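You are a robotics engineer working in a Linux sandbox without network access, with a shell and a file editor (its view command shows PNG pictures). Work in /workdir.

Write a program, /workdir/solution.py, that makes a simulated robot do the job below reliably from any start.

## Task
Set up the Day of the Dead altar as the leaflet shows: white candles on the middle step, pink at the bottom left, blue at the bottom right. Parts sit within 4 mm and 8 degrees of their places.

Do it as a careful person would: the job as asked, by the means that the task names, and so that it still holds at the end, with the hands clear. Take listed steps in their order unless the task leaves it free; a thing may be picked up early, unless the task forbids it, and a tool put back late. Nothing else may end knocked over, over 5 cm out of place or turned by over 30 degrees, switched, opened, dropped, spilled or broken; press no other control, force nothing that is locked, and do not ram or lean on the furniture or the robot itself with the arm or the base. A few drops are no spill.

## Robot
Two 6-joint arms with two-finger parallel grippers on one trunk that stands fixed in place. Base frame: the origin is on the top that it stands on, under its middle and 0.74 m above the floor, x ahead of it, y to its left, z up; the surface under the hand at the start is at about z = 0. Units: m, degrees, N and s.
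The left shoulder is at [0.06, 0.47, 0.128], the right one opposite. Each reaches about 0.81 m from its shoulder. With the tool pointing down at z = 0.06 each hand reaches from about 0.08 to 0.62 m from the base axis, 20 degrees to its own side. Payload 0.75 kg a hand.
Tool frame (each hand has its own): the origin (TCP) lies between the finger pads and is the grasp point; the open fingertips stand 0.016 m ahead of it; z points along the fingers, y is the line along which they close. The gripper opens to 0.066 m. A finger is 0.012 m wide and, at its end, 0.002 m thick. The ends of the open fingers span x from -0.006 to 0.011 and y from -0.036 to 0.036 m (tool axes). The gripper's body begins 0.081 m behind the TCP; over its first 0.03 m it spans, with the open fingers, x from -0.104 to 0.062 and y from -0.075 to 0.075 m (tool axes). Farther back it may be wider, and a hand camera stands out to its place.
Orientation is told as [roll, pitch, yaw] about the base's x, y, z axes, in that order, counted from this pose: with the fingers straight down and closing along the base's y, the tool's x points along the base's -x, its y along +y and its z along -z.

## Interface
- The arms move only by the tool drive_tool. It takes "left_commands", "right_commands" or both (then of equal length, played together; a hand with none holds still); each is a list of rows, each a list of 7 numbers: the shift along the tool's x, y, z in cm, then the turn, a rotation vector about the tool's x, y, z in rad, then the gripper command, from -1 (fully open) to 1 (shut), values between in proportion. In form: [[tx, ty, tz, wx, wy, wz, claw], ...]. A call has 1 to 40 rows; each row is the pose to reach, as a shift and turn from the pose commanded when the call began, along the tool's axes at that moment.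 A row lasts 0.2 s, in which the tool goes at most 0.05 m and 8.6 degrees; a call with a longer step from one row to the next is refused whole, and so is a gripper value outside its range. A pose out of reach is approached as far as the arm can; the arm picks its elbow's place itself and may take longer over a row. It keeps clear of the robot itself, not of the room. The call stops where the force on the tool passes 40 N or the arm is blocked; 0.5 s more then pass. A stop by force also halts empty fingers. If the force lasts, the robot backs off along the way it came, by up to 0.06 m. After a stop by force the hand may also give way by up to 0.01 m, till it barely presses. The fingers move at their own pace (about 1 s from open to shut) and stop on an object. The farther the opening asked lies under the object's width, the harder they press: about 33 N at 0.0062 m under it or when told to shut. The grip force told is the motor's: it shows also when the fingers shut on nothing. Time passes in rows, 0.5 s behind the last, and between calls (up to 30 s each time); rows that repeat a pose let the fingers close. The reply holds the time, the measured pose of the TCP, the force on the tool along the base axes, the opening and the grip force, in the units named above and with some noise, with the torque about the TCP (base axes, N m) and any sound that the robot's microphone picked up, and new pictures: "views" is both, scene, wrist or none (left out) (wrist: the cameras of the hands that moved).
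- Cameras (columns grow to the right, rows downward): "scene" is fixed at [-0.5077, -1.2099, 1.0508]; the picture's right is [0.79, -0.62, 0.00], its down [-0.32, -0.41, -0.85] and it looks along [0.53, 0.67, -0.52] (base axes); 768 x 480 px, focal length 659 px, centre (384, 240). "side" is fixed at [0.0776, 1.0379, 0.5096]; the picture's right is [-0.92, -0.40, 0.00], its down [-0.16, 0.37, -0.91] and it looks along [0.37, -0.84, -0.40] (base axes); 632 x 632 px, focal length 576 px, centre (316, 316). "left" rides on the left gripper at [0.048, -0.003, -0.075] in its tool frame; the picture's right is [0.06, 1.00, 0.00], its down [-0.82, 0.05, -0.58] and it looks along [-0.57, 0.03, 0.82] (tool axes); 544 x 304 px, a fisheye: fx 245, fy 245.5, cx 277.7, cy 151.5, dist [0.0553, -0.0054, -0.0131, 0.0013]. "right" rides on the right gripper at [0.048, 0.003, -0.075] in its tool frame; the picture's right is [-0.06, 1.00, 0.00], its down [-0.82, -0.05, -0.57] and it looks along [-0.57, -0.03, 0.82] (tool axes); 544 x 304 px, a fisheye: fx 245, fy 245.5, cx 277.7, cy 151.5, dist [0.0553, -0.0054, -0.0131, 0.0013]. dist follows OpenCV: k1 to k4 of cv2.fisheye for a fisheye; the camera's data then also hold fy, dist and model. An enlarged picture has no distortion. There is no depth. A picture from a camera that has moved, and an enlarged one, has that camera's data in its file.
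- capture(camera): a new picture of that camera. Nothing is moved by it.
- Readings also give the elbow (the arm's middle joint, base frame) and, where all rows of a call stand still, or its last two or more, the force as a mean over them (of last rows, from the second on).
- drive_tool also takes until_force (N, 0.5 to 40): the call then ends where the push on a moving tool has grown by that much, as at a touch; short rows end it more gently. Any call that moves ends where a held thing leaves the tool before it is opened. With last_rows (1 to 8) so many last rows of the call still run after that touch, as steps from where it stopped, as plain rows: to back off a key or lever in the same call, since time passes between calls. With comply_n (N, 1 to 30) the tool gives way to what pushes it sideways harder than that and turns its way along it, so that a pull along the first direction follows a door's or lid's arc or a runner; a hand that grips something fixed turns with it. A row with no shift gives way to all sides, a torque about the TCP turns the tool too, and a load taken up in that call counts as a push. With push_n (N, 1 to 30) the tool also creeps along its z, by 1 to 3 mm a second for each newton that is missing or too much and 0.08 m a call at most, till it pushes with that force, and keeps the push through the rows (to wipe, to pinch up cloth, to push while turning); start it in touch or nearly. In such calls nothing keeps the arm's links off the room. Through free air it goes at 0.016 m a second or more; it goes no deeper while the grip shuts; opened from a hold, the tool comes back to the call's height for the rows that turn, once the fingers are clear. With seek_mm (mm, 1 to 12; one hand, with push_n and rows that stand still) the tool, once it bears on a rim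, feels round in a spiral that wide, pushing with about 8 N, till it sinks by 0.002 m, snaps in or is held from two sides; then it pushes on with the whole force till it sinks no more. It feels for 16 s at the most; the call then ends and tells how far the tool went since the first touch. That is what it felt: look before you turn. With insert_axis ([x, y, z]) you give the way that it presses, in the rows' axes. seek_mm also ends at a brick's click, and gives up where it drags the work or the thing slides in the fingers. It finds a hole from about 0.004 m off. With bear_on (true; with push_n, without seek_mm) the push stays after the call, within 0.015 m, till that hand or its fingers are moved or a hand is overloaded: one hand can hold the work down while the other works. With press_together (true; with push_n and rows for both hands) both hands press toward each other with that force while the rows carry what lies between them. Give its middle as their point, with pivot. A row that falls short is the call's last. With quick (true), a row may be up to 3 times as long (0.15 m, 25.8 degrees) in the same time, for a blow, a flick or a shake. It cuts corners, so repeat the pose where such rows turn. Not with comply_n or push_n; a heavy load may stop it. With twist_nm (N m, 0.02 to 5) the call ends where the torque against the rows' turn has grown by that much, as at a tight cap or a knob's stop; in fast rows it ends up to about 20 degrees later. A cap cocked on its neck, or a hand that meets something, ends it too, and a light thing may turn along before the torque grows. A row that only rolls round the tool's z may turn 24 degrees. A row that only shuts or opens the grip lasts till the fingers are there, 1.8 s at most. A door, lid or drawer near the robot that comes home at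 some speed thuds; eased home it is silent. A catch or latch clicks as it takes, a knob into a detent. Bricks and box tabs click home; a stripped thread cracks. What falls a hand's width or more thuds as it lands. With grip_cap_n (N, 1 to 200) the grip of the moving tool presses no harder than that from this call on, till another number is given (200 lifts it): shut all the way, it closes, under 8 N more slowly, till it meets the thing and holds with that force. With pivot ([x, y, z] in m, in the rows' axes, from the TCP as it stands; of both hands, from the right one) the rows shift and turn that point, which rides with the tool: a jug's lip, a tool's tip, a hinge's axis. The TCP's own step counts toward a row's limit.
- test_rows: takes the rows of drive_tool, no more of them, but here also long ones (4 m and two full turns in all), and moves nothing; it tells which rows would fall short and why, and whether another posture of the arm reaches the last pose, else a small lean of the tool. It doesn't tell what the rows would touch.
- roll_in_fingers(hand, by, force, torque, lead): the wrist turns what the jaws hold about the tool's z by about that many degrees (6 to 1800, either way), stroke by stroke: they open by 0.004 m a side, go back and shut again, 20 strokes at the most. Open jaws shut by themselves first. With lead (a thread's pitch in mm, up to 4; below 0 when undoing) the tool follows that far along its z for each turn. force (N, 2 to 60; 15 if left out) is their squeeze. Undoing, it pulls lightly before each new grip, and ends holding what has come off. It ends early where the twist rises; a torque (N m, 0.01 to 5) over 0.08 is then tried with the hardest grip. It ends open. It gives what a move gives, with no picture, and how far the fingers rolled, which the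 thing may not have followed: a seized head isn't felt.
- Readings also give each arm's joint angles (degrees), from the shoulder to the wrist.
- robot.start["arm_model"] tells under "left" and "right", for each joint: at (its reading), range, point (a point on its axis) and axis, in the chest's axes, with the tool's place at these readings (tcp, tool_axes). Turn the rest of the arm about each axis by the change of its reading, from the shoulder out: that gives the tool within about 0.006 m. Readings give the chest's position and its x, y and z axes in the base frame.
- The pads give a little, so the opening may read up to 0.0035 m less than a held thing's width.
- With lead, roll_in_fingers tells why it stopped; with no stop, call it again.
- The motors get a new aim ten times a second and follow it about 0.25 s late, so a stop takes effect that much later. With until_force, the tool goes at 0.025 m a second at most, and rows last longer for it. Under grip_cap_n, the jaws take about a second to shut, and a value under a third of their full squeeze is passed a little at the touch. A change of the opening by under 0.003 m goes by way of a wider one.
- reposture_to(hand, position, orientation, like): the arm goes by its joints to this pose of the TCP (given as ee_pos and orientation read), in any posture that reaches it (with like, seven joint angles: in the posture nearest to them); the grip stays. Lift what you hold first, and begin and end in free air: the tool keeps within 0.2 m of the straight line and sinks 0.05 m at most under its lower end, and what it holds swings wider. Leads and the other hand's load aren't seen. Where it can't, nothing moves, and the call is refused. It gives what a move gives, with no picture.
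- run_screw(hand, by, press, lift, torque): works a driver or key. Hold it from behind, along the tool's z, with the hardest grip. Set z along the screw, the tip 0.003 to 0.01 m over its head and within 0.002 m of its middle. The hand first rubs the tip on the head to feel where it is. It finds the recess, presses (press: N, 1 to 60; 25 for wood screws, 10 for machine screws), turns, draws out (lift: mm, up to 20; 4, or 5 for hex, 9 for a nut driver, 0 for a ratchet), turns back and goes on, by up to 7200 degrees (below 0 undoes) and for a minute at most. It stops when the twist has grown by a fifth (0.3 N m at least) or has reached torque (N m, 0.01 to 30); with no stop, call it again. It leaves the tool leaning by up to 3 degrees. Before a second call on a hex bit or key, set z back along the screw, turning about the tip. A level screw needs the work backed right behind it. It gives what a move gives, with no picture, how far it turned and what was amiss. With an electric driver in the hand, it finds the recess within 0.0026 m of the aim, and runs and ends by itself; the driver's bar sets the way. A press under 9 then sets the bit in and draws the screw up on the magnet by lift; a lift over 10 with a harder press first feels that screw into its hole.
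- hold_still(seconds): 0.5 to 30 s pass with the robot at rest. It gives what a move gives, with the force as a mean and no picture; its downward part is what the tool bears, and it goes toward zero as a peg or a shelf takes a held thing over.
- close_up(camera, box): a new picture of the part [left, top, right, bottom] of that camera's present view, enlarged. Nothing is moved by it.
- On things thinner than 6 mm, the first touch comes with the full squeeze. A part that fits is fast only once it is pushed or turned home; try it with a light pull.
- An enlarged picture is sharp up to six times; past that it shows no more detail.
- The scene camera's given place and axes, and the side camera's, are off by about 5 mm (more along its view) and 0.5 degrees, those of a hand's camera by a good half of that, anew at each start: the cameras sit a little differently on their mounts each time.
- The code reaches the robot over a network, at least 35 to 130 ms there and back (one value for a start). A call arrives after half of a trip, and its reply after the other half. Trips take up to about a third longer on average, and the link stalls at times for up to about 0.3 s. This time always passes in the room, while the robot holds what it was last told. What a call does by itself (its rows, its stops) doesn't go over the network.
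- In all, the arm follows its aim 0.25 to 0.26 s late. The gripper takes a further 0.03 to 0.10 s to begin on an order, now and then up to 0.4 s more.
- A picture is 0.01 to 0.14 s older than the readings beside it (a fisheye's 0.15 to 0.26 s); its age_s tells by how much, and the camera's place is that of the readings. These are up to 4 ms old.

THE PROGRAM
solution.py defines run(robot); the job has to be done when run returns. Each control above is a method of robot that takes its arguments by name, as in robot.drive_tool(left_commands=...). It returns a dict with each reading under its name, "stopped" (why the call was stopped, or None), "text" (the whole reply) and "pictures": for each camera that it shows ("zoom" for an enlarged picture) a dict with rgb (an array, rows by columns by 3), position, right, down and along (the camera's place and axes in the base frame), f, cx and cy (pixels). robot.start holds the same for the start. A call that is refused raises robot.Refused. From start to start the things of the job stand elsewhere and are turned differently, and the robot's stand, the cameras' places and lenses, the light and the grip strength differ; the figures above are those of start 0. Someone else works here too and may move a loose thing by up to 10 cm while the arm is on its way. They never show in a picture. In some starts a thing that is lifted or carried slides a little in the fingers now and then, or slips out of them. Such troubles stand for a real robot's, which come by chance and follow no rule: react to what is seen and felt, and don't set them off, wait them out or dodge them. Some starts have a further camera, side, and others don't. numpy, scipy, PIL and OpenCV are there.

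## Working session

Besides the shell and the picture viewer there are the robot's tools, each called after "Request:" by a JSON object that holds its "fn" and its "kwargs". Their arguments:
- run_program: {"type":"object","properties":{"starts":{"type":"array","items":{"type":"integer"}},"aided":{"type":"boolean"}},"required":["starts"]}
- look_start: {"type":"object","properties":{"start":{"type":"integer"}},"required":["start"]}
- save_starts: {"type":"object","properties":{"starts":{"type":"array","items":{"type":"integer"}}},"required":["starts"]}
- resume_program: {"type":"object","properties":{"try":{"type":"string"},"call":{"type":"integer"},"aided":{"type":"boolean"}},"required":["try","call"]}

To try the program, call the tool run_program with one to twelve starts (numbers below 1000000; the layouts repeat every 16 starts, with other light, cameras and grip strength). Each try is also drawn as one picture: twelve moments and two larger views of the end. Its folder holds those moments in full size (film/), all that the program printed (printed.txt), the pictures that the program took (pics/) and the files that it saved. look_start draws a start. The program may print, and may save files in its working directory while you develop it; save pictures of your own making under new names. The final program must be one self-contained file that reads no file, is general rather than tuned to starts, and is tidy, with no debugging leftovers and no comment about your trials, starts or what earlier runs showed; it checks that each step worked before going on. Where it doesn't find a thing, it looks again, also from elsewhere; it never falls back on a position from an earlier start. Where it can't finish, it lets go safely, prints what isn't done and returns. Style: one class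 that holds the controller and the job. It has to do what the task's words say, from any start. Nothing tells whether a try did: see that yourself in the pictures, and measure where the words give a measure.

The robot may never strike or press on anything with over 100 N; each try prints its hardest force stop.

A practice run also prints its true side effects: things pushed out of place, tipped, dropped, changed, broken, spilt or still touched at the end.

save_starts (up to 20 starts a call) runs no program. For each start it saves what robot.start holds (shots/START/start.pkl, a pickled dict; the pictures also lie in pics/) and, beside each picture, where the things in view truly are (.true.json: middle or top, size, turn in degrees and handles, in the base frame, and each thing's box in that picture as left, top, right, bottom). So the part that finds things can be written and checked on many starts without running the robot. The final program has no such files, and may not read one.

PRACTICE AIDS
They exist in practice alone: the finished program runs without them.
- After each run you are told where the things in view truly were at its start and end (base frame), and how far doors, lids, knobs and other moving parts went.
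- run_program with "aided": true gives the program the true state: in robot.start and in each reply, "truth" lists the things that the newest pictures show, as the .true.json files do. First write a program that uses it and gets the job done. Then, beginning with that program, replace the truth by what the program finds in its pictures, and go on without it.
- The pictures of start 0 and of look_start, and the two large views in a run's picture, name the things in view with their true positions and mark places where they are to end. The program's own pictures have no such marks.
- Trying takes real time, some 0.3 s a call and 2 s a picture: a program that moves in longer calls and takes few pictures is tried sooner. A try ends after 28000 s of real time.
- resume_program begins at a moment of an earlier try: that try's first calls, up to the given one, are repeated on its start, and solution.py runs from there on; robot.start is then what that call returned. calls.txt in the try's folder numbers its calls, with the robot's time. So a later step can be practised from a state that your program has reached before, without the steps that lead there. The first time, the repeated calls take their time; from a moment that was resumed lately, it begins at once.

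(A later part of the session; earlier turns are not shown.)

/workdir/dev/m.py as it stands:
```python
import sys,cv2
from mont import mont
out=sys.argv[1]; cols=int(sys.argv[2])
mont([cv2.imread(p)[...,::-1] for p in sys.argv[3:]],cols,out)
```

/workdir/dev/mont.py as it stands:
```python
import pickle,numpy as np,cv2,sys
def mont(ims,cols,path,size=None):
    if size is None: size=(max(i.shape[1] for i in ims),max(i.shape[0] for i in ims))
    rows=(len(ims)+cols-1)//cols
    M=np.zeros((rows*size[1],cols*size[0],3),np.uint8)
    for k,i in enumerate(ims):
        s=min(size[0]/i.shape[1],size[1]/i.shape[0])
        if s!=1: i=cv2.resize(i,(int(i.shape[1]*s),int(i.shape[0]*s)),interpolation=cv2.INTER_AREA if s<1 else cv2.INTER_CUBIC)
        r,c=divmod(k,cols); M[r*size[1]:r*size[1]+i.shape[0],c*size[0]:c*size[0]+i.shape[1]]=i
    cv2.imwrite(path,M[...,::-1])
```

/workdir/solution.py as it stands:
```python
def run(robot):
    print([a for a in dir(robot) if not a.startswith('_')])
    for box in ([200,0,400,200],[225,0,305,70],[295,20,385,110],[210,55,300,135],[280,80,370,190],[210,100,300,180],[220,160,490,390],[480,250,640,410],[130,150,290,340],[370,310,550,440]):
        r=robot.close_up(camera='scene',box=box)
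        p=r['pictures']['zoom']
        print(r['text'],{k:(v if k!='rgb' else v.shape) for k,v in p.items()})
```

View /tmp/a.png

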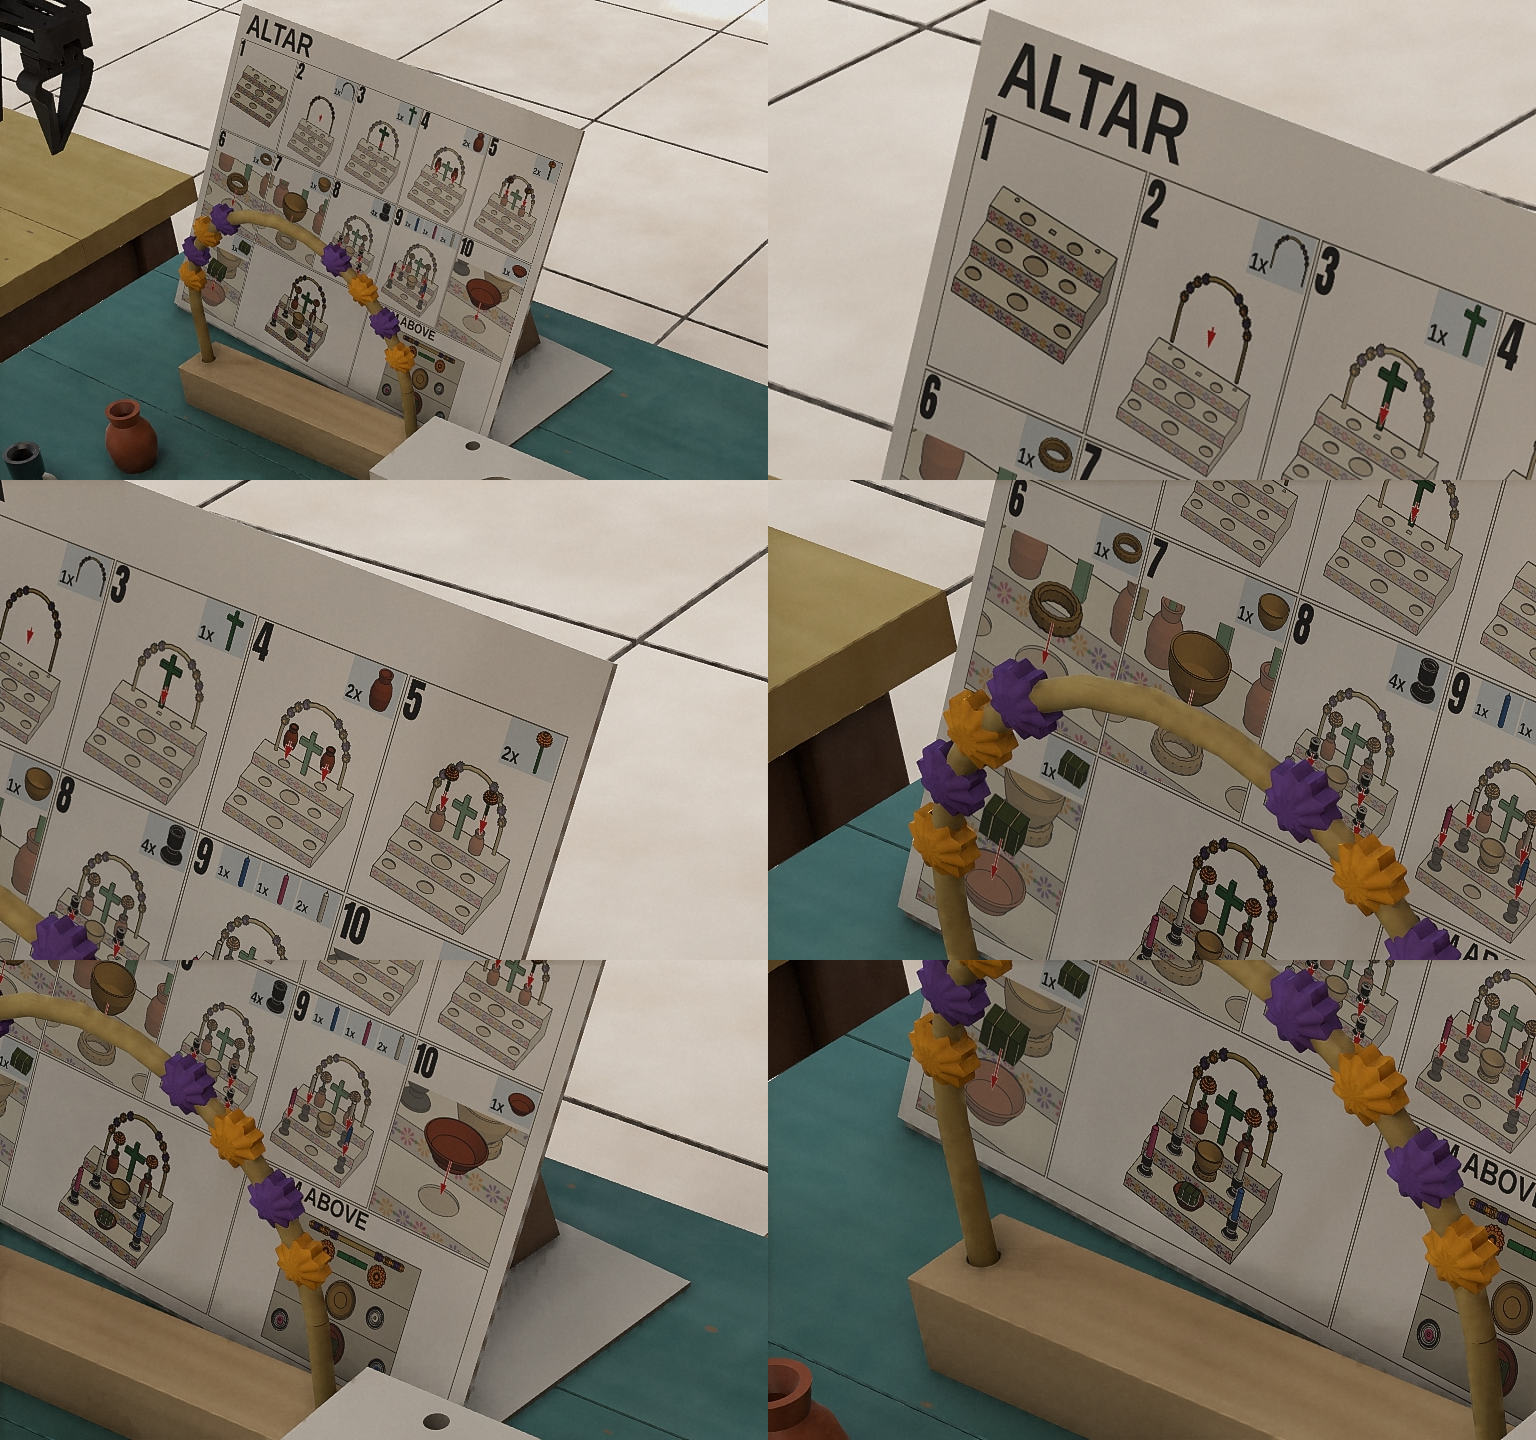

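View /tmp/b.png

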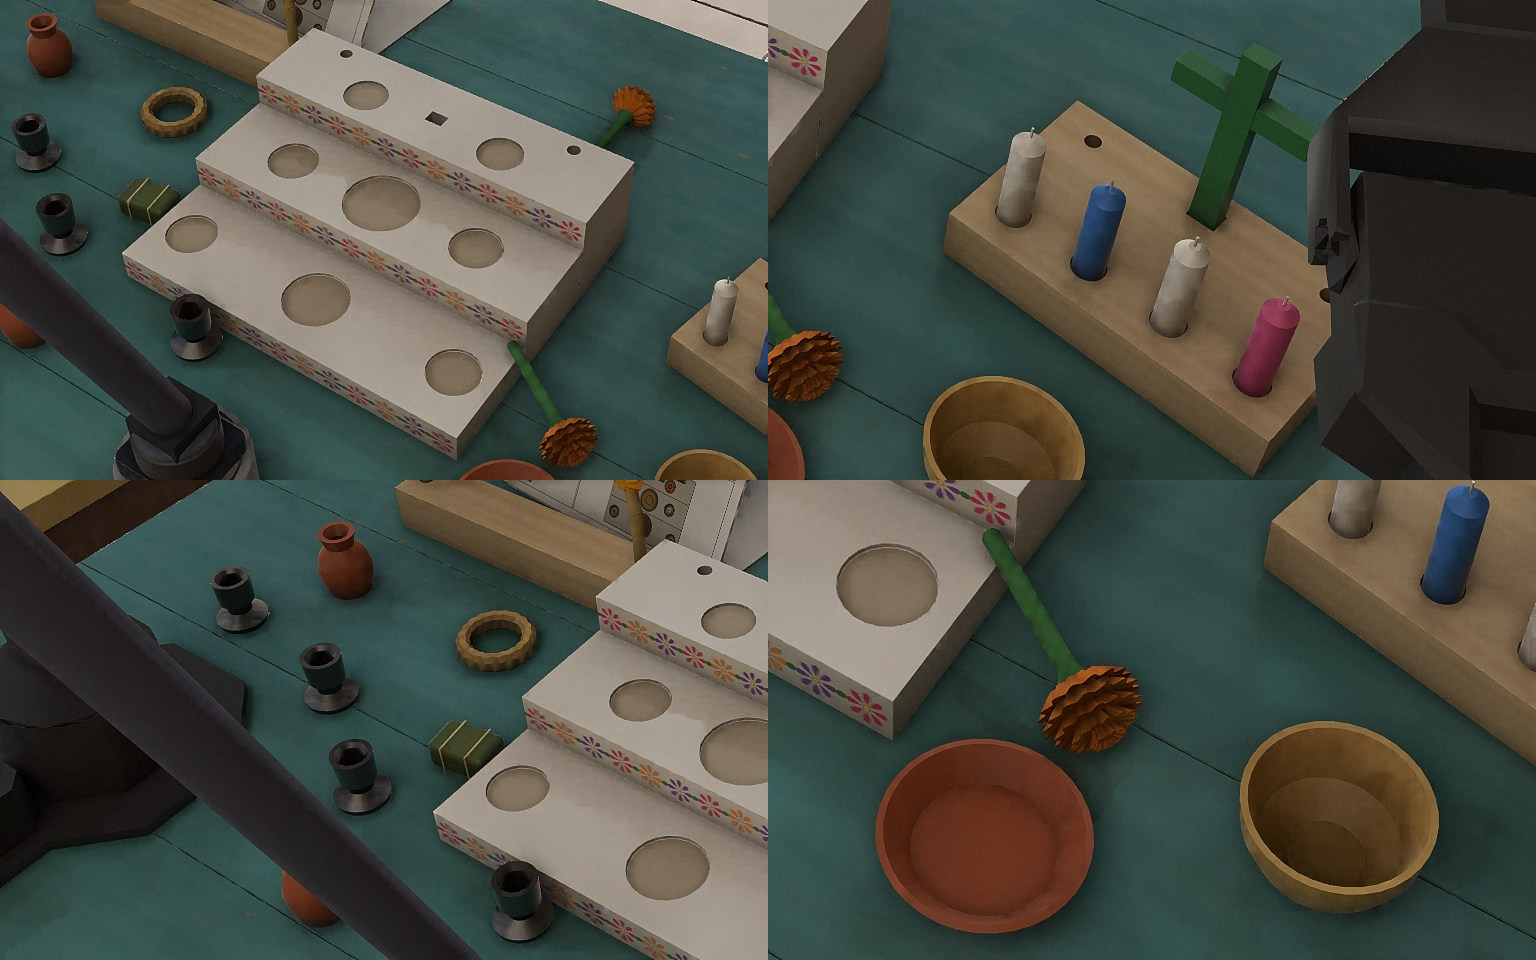

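```bash
cd /workdir/dev; python3 -c "
from mont import *
import json,glob
S=[pickle.load(open(f'../shots/{i}/start.pkl','rb')) for i in range(16)]
names=set()
for f in glob.glob('../shots/*/pics/*.true.json'):
    for t in json.load(open(f))['things']: names.add((t['name'],tuple(t['size']),tuple(sorted(t.keys()))))
for n in sorted(names): print(n)
ims=[]
for i,s in enumerate(S):
    p=s['pictures']['scene']
    ys,xs=np.meshgrid(np.linspace(.8,-.7,500),np.linspace(.8,-.1,300))
    P=np.stack([xs,ys,0*xs+.01],-1)-p['position']
    z=P@p['along']; u=P@p['right']/z*p['f']+p['cx']; v=P@p['down']/z*p['f']+p['cy']
    im=cv2.remap(p['rgb'],u.astype('f4'),v.astype('f4'),cv2.INTER_CUBIC)
    cv2.putText(im,str(i),(5,20),0,.7,(255,0,0),2)
    ims.append(im)
mont(ims,4,'/tmp/a.png')
"
cat > /tmp/t.py <<'E'
import mujoco
print(mujoco.__version__)
m=mujoco.MjModel.from_xml_string('<mujoco><worldbody><light pos="0 0 2"/><geom size="1"/></worldbody></mujoco>')
d=mujoco.MjData(m); r=mujoco.Renderer(m); mujoco.mj_forward(m,d); r.update_scene(d); print(r.render().mean())
E
MUJOCO_GL=osmesa python3 /tmp/t.py 2>&1 | tail -1; MUJOCO_GL=egl python3 /tmp/t.py 2>&1 | tail -1
```

```text
('altar candle', (0.018, 0.018, 0.092), ('box', 'centre', 'foot_top_z', 'name', 'size', 'tilt', 'yaw'))
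('altar candle', (0.018, 0.018, 0.092), ('centre', 'foot_top_z', 'name', 'size', 'tilt', 'yaw'))
('bud vase', (0.045, 0.045, 0.058), ('box', 'centre', 'foot_top_z', 'name', 'size', 'tilt', 'yaw'))
('bud vase', (0.045, 0.045, 0.058), ('centre', 'foot_top_z', 'name', 'size', 'tilt', 'yaw'))
('cane arch', (0.256, 0.016, 0.221), ('box', 'centre', 'foot_top_z', 'name', 'size', 'tilt', 'yaw'))
('cane arch', (0.256, 0.016, 0.221), ('centre', 'foot_top_z', 'name', 'size', 'tilt', 'yaw'))
('clay candlestick', (0.042, 0.042, 0.044), ('box', 'centre', 'foot_top_z', 'name', 'size', 'tilt', 'yaw'))
('clay candlestick', (0.042, 0.042, 0.044), ('centre', 'foot_top_z', 'name', 'size', 'tilt', 'yaw'))
('gourd bowl', (0.078, 0.078, 0.042), ('box', 'centre', 'foot_top_z', 'name', 'size', 'tilt', 'yaw'))
('gourd bowl', (0.078, 0.078, 0.042), ('centre', 'foot_top_z', 'name', 'size', 'tilt', 'yaw'))
('paper marigold', (0.04, 0.04, 0.108), ('box', 'centre', 'foot_top_z', 'name', 'size', 'tilt', 'yaw'))
('paper marigold', (0.04, 0.04, 0.108), ('centre', 'foot_top_z', 'name', 'size', 'tilt', 'yaw'))
('vine ring', (0.064, 0.064, 0.015), ('box', 'centre', 'foot_top_z', 'name', 'size', 'tilt', 'yaw'))
('vine ring', (0.064, 0.064, 0.015), ('centre', 'foot_top_z', 'name', 'size', 'tilt', 'yaw'))
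('wooden cross', (0.08, 0.012, 0.155), ('box', 'centre', 'foot_top_z', 'name', 'size', 'tilt', 'yaw'))
('wooden cross', (0.08, 0.012, 0.155), ('centre', 'foot_top_z', 'name', 'size', 'tilt', 'yaw'))
AttributeError: 'NoneType' object has no attribute 'glGetError'
AttributeError: 'NoneType' object has no attribute 'eglQueryString'
```

View /tmp/a.png

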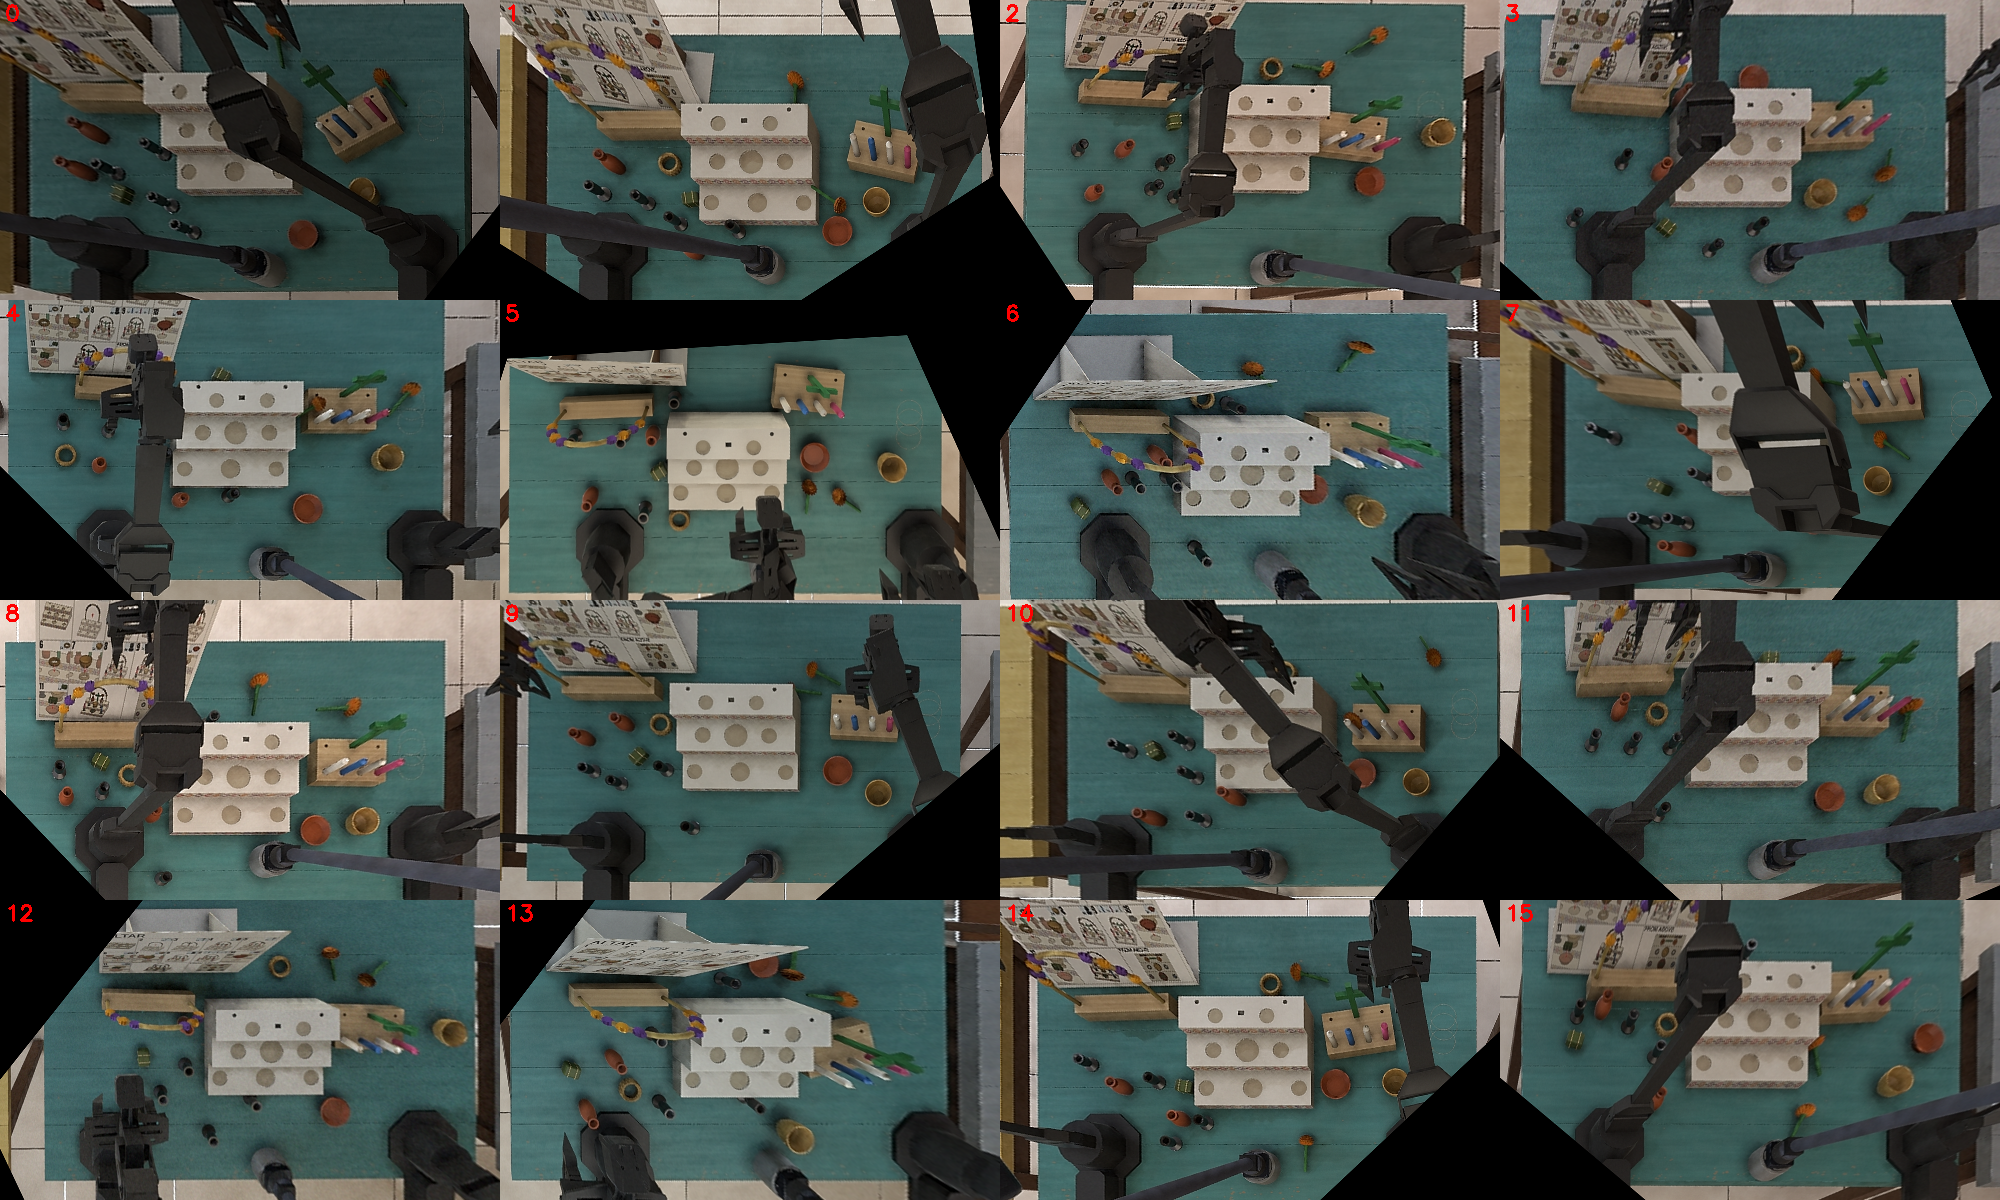

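```bash
cd /workdir/dev; cat > truth.py <<'E'
import json,glob,pickle
def truth(i):
    T=[]
    for f in sorted(glob.glob(f'/workdir/shots/{i}/pics/*.true.json')):
        for t in json.load(open(f))['things']:
            if not any(u['name']==t['name'] and u['centre']==t['centre'] for u in T): T.append(t)
    return T
E
python3 -c "
from truth import *
for i in range(16):
    s=pickle.load(open(f'../shots/{i}/start.pkl','rb'))
    T=truth(i)
    print(i,s['arm_model']['left']['point'][0],s['arm_model']['right']['point'][0],s['chest position'],len(T))
    o=[]
    for n in ['cane arch','wooden cross','bud vase','clay candlestick','vine ring','gourd bowl','paper marigold']:
        o.append(n.split()[1][:5]+' '+' '.join('(%d,%d'%(t['centre'][0]*1000,t['centre'][1]*1000)+(',y%d'%t['yaw'] if n[:4] in('cane','wood') else '')+(',z%d,t%d'%(t['centre'][2]*1000,t['tilt']) if t['tilt'] else '')+')' for t in T if t['name']==n))
    print('   ',' '.join(o))
"
```

```text
0 [0.06, 0.47, -0.048] [0.06, -0.47, -0.048] [0.0, 0.0001, 0.1279] 16
    arch (507,428,y-91) cross (460,-274,y-62) vase (293,538) (407,502) candl (356,316) (117,228) (297,457) (199,293) ring (600,125) bowl (212,-315) marig (536,-383,z13,t80) (666,-46,z14,t80)
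1 [0.06, 0.47, -0.048] [0.06, -0.47, -0.048] [0.0, 0.0002, 0.1278] 16
    arch (412,345,y-89) cross (377,-361,y-103) vase (41,214) (300,456) candl (108,91) (220,500) (193,366) (131,267) ring (309,297) bowl (179,-329) marig (510,-81,z14,t80) (197,-186,z27,t100)
2 [0.06, 0.47, -0.048] [0.06, -0.47, -0.048] [-0.0001, -0.0001, 0.128] 16
    arch (517,442,y-92) cross (436,-225,y-96) vase (217,536) (349,447) candl (214,284) (238,353) (312,321) (354,577) ring (603,-1) bowl (403,-479) marig (681,-277,z14,t80) (604,-120,z13,t80)
3 [0.06, 0.47, -0.048] [0.06, -0.47, -0.048] [0.0001, -0.0002, 0.128] 16
    arch (483,450,y-94) cross (449,-184,y-87) vase (275,330) (489,268) candl (112,40) (311,436) (49,172) (139,580) ring (502,170) bowl (199,-133) marig (177,-279,z14,t80) (303,-351,z13,t80)
4 [0.06, 0.47, -0.048] [0.06, -0.47, -0.048] [-0.0002, -0.0, 0.1279] 16
    arch (516,443,y-94) cross (495,-205,y-90) vase (292,506) (189,266) candl (205,113) (323,311) (401,477) (423,613) ring (326,605) bowl (311,-339) marig (446,-94,z32,t57) (489,-397,z14,t80)
5 [0.06, 0.47, -0.048] [0.06, -0.47, -0.048] [-0.0002, 0.0002, 0.1279] 16
    arch (482,473,y-87) cross (575,-126,y-96) vase (399,339) (210,524) candl (385,576) (384,430) (500,275) (165,363) ring (134,260) bowl (310,-367) marig (189,-248,z14,t80) (203,-127,z14,t80)
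6 [0.06, 0.47, -0.048] [0.06, -0.47, -0.048] [0.0002, 0.0001, 0.128] 16
    arch (450,466,y-91) cross (445,-205,y-90) vase (276,489) (349,352) candl (272,311) (61,229) (493,129) (268,415) ring (511,206) bowl (197,-238) marig (577,39,z13,t80) (632,-229,z14,t80)
7 [0.06, 0.47, -0.048] [0.06, -0.47, -0.048] [-0.0002, -0.0, 0.128] 16
    arch (523,322,y-97) cross (552,-365,y-86) vase (62,244) (389,191) candl (146,252) (148,350) (276,181) (406,473) ring (641,-77) bowl (251,-347) marig (562,-196,z14,t80) (364,-379,z14,t80)
8 [0.06, 0.47, -0.048] [0.06, -0.47, -0.048] [0.0, 0.0, 0.128] 16
    arch (367,498,y-90) cross (325,-227,y-91) vase (186,600) (134,347) candl (206,492) (-52,313) (408,177) (268,620) ring (256,411) bowl (106,-259) marig (448,-203,z14,t80) (488,37,z14,t80)
9 [0.06, 0.47, -0.048] [0.06, -0.47, -0.048] [0.0001, -0.0001, 0.1278] 16
    arch (528,453,y-90) cross (487,-300,y-92) vase (426,422) (381,539) candl (286,525) (292,303) (249,443) (115,223) ring (428,319) bowl (217,-340) marig (529,-113,z13,t80) (577,-174,z13,t80)
10 [0.06, 0.47, -0.048] [0.06, -0.47, -0.048] [-0.0001, 0.0001, 0.1279] 16
    arch (531,338,y-92) cross (454,-372,y-91) vase (147,339) (208,95) candl (381,254) (276,228) (146,203) (358,432) ring (591,-53) bowl (241,-462) marig (656,-486,z13,t80) (431,-262,z32,t57)
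11 [0.06, 0.47, -0.048] [0.06, -0.47, -0.048] [-0.0, -0.0, 0.128] 16
    arch (532,433,y-88) cross (484,-236,y-91) vase (239,305) (448,445) candl (358,522) (347,287) (349,405) (145,323) ring (447,327) bowl (200,-318) marig (416,-416,z14,t80) (601,-220,z14,t80)
12 [0.06, 0.47, -0.048] [0.06, -0.47, -0.048] [0.0, 0.0, 0.1281] 16
    arch (510,367,y-92) cross (465,-287,y-92) vase (252,405) (435,255) candl (307,251) (102,180) (204,54) (224,326) ring (604,-37) bowl (412,-526) marig (586,-321,z14,t80) (611,-192,z14,t80)
13 [0.06, 0.47, -0.048] [0.06, -0.47, -0.048] [-0.0001, -0.0002, 0.1281] 16
    arch (526,470,y-90) cross (408,-155,y-78) vase (182,559) (334,479) candl (209,77) (194,334) (566,143) (399,355) ring (232,424) bowl (119,-38) marig (513,-167,z14,t80) (618,-63,z14,t80)
14 [0.06, 0.47, -0.048] [0.06, -0.47, -0.048] [0.0002, -0.0, 0.1281] 16
    arch (471,390,y-88) cross (440,-284,y-81) vase (238,409) (143,236) candl (311,514) (73,265) (257,314) (134,170) ring (547,-25) bowl (243,-398) marig (41,-129,z14,t80) (570,-142,z14,t80)
15 [0.06, 0.47, -0.048] [0.06, -0.47, -0.048] [-0.0001, -0.0003, 0.1282] 16
    arch (515,405,y-90) cross (526,-232,y-87) vase (450,497) (175,343) candl (409,416) (438,569) (611,77) (320,337) ring (411,302) bowl (227,-357) marig (314,-142,z13,t80) (114,-91,z14,t80)
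```

Request:
{"fn": "look_start", "kwargs": {"start": 4}}

```text
time: 0.0
left_ee_pos: [0.3008, 0.4699, 0.3247]
left_orientation: [0.1, 0.7, -0.3]
left_wrist_force: [-0.6, 0.0, 0.4]
left_wrist_torque: [-0.01, 0.0, 0.0]
left_width: 0.066
left_grasp_force: 0.1
left_joint angles: [0.2, -19.1, 0.0, 90.9, -0.1, 108.9, -0.2]
left_elbow: [0.018, 0.4701, 0.4311]
right_ee_pos: [0.2773, -0.3131, 0.3458]
right_orientation: [-0.4, 0.6, 0.1]
right_wrist_force: [-0.6, 0.0, 0.4]
right_wrist_torque: [0.0, 0.01, -0.01]
right_width: 0.066
right_grasp_force: 0.2
right_joint angles: [35.8, -12.6, 0.0, 80.8, 0.1, 112.7, 35.7]
right_elbow: [0.0543, -0.474, 0.4341]
chest position: [-0.0002, -0.0, 0.1279]
chest axes: [[1.0, -0.0002, 0.0], [0.0002, 1.0, 0.0], [0.0, 0.0, 1.0]]
pictures: runs/003_start4/pics/000_scene.png, runs/003_start4/pics/000_right.png, runs/003_start4/pics/000_left.png, runs/003_start4/pics/000_side.png
```

```bash
cd /workdir/dev; python3 m.py /tmp/a.png 2 ../runs/003_start4/pics/000_scene.png ../shots/4/pics/000_side.png ../shots/4/pics/000_right.png ../shots/10/pics/000_right.png
```

```text
(no output)
```

View /tmp/a.png

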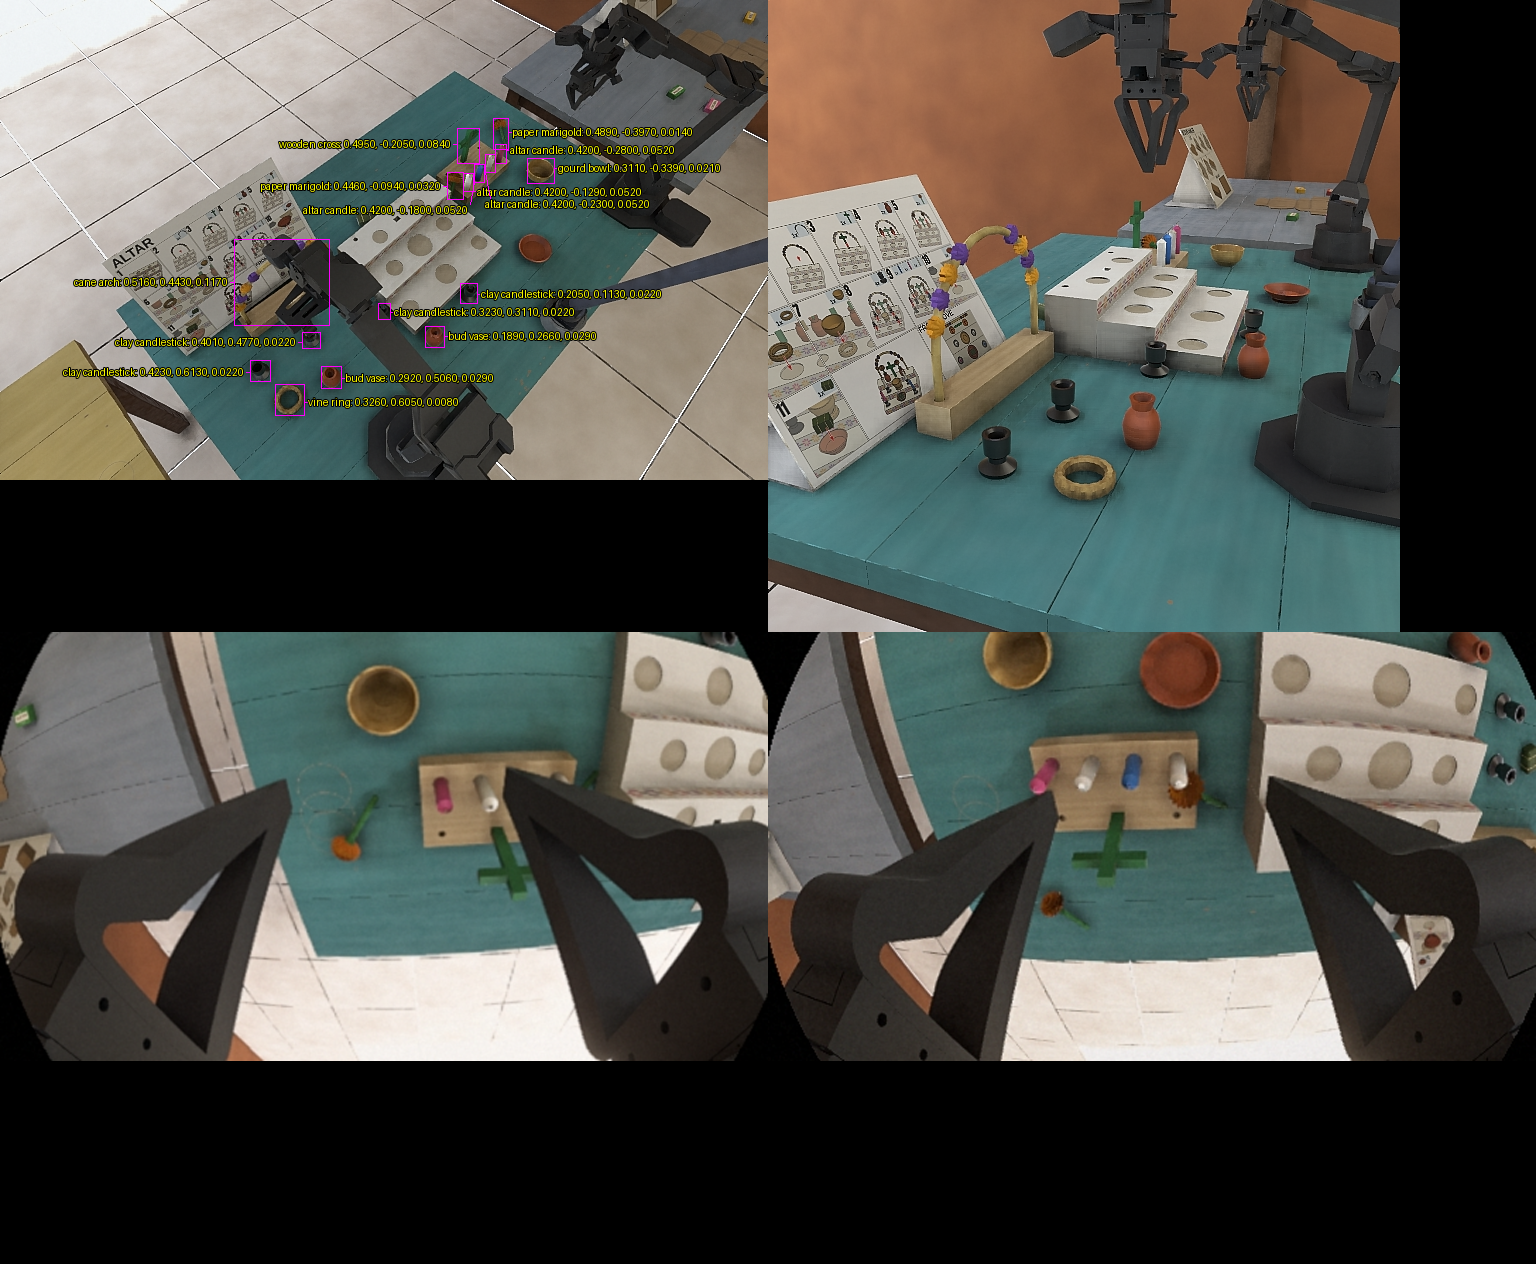

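```bash
cd /workdir/dev; cat > kin0.py <<'E'
import numpy as np, pickle, time, cv2
from scipy.spatial.transform import Rotation as Rot
L1,L2,L3,BEND=np.hypot(.3,.06),.3,.1997,np.arctan2(.06,.3)
SH={'left':np.array([.06,.47,.128]),'right':np.array([.06,-.47,.128])}
R0=np.diag([-1.,1,-1])
def rz(a): c,s=np.cos(a),np.sin(a); return np.array([[c,-s,0],[s,c,0],[0,0,1]])
def ry(a): c,s=np.cos(a),np.sin(a); return np.array([[c,0,s],[0,1,0],[-s,0,c]])
def rx(a): c,s=np.cos(a),np.sin(a); return np.array([[1,0,0],[0,c,-s],[0,s,c]])
def mk(R,p):
    T=np.eye(4); T[:3,:3]=R; T[:3,3]=p; return T
inv=np.linalg.inv
def fk(h,q):
    A=rz(q[0]); B=A@ry(q[1]+q[2]); R=B@rz(q[3])@ry(q[4])@rz(q[5])
    return mk(R,SH[h]+(A@ry(q[1]+BEND))[:,2]*L1+B[:,2]*L2+R[:,2]*L3)
def ik(h,T,flip=False):
    w=T[:3,3]-L3*T[:3,2]-SH[h]; a0=np.arctan2(w[1],w[0]); r=np.hypot(w[0],w[1]); d=np.hypot(r,w[2])
    c=(d*d-L1*L1-L2*L2)/(2*L1*L2)
    if abs(c)>1: return None
    e=np.arccos(c); u=np.arctan2(r,w[2])-np.arctan2(L2*np.sin(e),L1+L2*c)
    M=(rz(a0)@ry(u+e)).T@T[:3,:3]; s=-1 if flip else 1
    return np.array([a0,u-BEND,e+BEND,np.arctan2(s*M[1,2],s*M[0,2]),s*np.arccos(np.clip(M[2,2],-1,1)),np.arctan2(s*M[2,1],-s*M[2,0])])
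def read(r,h): return mk(Rot.from_euler('xyz',r[h+'_orientation'],degrees=True).as_matrix()@R0,r[h+'_ee_pos'])
def joints(r,h):
    q=np.radians(np.delete(r[h+'_joint angles'],2))
    return q*([-1,1,1,-1,1,-1] if h=='left' else 1)
def rv(R): return Rot.from_matrix(R[:3,:3]).as_rotvec()
def camT(p):
    U,_,V=np.linalg.svd(np.stack([p['right'],p['down'],p['along']],1)); return mk(U@V,p['position'])
class Exp:
    def __init__(s,robot):
        s.robot=robot; s.log=[('start',{},robot.start,{},time.time())]; s.r=robot.start
        s.cmd={h:mk(R0,np.array(robot.start[h+'_ee_pos'])+[0,0,.004]) for h in SH}; s.claw={h:-1 for h in SH}
    def call(s,name,tag='',**kw):
        r=getattr(s.robot,name)(**kw)
        if 'left_ee_pos' in r: s.r=r
        s.log.append((name,kw,r,dict(tag=tag,cmd={h:T.copy() for h,T in s.cmd.items()}),time.time())); return r
    def drive(s,h,Ts,tag='',**kw):
        for i in range(0,len(Ts),40):
            I=inv(s.cmd[h]); rows=[[*map(float,(I@T)[:3,3]*100),*map(float,rv(I@T)),s.claw[h]] for T in Ts[i:i+40]]
            s.cmd[h]=Ts[i:i+40][-1].copy()
            r=s.call('drive_tool',tag,**{h+'_commands':rows},**kw)
            if r['stopped']: print('STOP',tag,r['stopped'])
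        return r
    def go(s,h,T,tag='',**kw):
        a,b=ik(h,s.cmd[h]),ik(h,T); n=2
        while True:
            Ts=[fk(h,a+(b-a)*t) for t in np.linspace(0,1,n+1)]
            if all(np.linalg.norm(A[:3,3]-B[:3,3])<.04 and np.linalg.norm(rv(inv(A)@B))<.13 for A,B in zip(Ts,Ts[1:])): break
            n+=1
        return s.drive(h,Ts[1:],tag,**kw)
    def shift(s,h,d,n=1,tag='',**kw):
        T=s.cmd[h]; return s.drive(h,[mk(T[:3,:3],T[:3,3]+np.array(d)*(i+1)/n) for i in range(n)],tag,**kw)
    def zoom(s,cam,P,rad,tag=''):
        p=s.robot.start['pictures'][cam]; d=np.array(P)-p['position']; z=d@p['along']
        u,v,k=d@p['right']/z*p['f']+p['cx'],d@p['down']/z*p['f']+p['cy'],rad/z*p['f']; H,W=p['rgb'].shape[:2]
        box=[int(max(0,u-k)),int(max(0,v-k)),int(min(W,u+k)),int(min(H,v+k))]
        if box[2]-box[0]>10 and box[3]-box[1]>10: return s.call('close_up',tag,camera=cam,box=box)
    def save(s): pickle.dump(s.log,open('log.pkl','wb'))
E
cat > e1.py <<'E'
def run(robot):
    e=Exp(robot)
    try:
        rng=np.random.default_rng(0); C=np.array([.29,.03,.05])
        park={h:fk(h,np.radians([0,-25,85,0,115,0])) for h in SH}
        for h in SH: e.go(h,park[h],'park')
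        e.zoom('scene',C,.2,'altar'); e.zoom('side',C,.2,'altar')
        for k in range(5): e.call('hold_still','still',seconds=.5)
        for k in range(2): e.call('capture','still',camera='left')
        for h in SH:
            n=0
            while n<30:
                p=C+rng.uniform([-.15,-.25,.13],[.1,.25,.28]); az=np.arctan2(*(p-SH[h])[1::-1])
                if p[1]>.1 and p[0]>.26: continue
                R=rz(az+rng.uniform(-.9,.9))@ry(-rng.uniform(0,1.0))@R0@rz(rng.uniform(-2.9,2.9)); T=mk(R,p); q=ik(h,T)
                if q is None or q[2]<.6 or abs(q[3])>1.2 or not .3<q[4]<2.1 or abs(q[5])>2.9 or (p-.2*R[:,2])[0]<.14: continue
                c=p+R@[.048,0,-.075]; d=R.T@(C-c); d/=np.linalg.norm(d)
                if abs(d[1])>.45 or not .15<np.arctan2(-d[0],d[2])<.6: continue
                e.go(h,T,'view'); e.call('hold_still','settle',seconds=.5); e.call('capture','view',camera=h); n+=1
                if n%10==1:
                    e.call('close_up','wz',camera=h,box=[136,0,408,152]); e.zoom('scene',p-.1*R[:,2],.14,'hand'); e.zoom('side',p-.1*R[:,2],.14,'hand')
            sg=1 if h=='left' else -1
            e.go(h,mk(rz(-sg*1.)@R0,[.28,.05*sg,.2]),'mid')
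            for ax in range(3):
                for d in [1]*8+[-1]*12+[1]*4:
                    e.shift(h,np.eye(3)[ax]*d*.001,tag='step')
            for c in (0,.5,1,-1):
                e.claw[h]=c; e.shift(h,[0,0,0],tag='claw'); e.call('hold_still','settle',seconds=.5); e.call('capture','claw',camera=h)
            e.go(h,park[h],'park')
    finally: e.save()
    print(e.r['text'])
E
cat kin0.py e1.py > ../solution.py
```

```text
(no output)
```

Request:
{"fn": "run_program", "kwargs": {"starts": [1], "aided": true}}

```text
start 1: the program ran to its end; ended at 448 s after 382 calls; force stops 0; side effects: none; picture: runs/004_start1/film.png
truly, at the start (base frame, m): wooden cross middle [0.377, -0.361, 0.084], turned -103.0 degrees; clay candlestick middle [0.108, 0.091, 0.022], turned 124.0 degrees; altar candle middle [0.32, -0.272, 0.052], turned -103.0 degrees; clay candlestick middle [0.22, 0.5, 0.022], turned -151.0 degrees; altar candle middle [0.298, -0.369, 0.052], turned -103.0 degrees; clay candlestick middle [0.193, 0.366, 0.022], turned 25.0 degrees; altar candle middle [0.287, -0.418, 0.052], turned -103.0 degrees; clay candlestick middle [0.131, 0.267, 0.022], turned -70.0 degrees; altar candle middle [0.309, -0.32, 0.052], turned -103.0 degrees; bud vase middle [0.041, 0.214, 0.029], turned -98.0 degrees; paper marigold middle [0.51, -0.081, 0.014], turned 84.0 degrees; bud vase middle [0.3, 0.456, 0.029], turned -33.0 degrees; paper marigold middle [0.197, -0.186, 0.027], turned 140.0 degrees; cane arch middle [0.412, 0.345, 0.117], turned -89.0 degrees; vine ring middle [0.309, 0.297, 0.008], turned 109.0 degrees; gourd bowl middle [0.179, -0.329, 0.021], turned 28.0 degrees
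truly, at the end (base frame, m): wooden cross middle [0.377, -0.361, 0.084], turned -103.0 degrees; clay candlestick middle [0.108, 0.091, 0.022], turned 124.0 degrees; altar candle middle [0.32, -0.272, 0.052], turned -103.0 degrees; clay candlestick middle [0.22, 0.5, 0.022], turned -151.0 degrees; altar candle middle [0.298, -0.369, 0.052], turned -103.0 degrees; clay candlestick middle [0.193, 0.366, 0.022], turned 25.0 degrees; altar candle middle [0.287, -0.418, 0.052], turned -103.0 degrees; clay candlestick middle [0.131, 0.267, 0.022], turned -70.0 degrees; altar candle middle [0.309, -0.32, 0.052], turned -103.0 degrees; bud vase middle [0.041, 0.214, 0.029], turned -98.0 degrees; paper marigold middle [0.51, -0.081, 0.014], turned 84.0 degrees; bud vase middle [0.3, 0.456, 0.029], turned -33.0 degrees; paper marigold middle [0.197, -0.186, 0.027], turned 140.0 degrees; cane arch middle [0.412, 0.345, 0.117], turned -89.0 degrees; vine ring middle [0.309, 0.297, 0.008], turned 109.0 degrees; gourd bowl middle [0.179, -0.329, 0.021], turned 28.0 degrees
time: 447.7
left_ee_pos: [0.2657, 0.4692, 0.3719]
left_orientation: [0.2, -4.5, 0.0]
left_wrist_force: [0.3, 0.2, 0.9]
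left_wrist_torque: [-0.01, 0.04, 0.0]
left_width: 0.066
left_grasp_force: 0.1
left_joint angles: [0.4, -24.9, 0.0, 85.8, -0.2, 114.6, 0.3]
left_elbow: [-0.0121, 0.471, 0.4249]
right_ee_pos: [0.2667, -0.4693, 0.3744]
right_orientation: [0.3, -4.8, 0.0]
right_wrist_force: [3.7, 0.6, 3.3]
right_wrist_torque: [-0.08, -0.16, -0.03]
right_width: 0.066
right_grasp_force: 0.0
right_joint angles: [-0.1, -24.7, 0.0, 85.2, 0.4, 114.7, 0.0]
right_elbow: [-0.0109, -0.4701, 0.4251]
right joints allow a turn about the tool's z of: [170.0, -170.0]
chest position: [0.0, 0.0002, 0.1278]
chest axes: [[1.0, 0.0, 0.0], [0.0, 1.0, 0.0], [0.0, 0.0, 1.0]]
```

```bash
cd /workdir; ls runs runs/004*
```

```text
runs:
002_start1
003_start4
004_start1

runs/004_start1:
calls.txt
film
film.png
log.pkl
pics
printed.txt
solution.py
```

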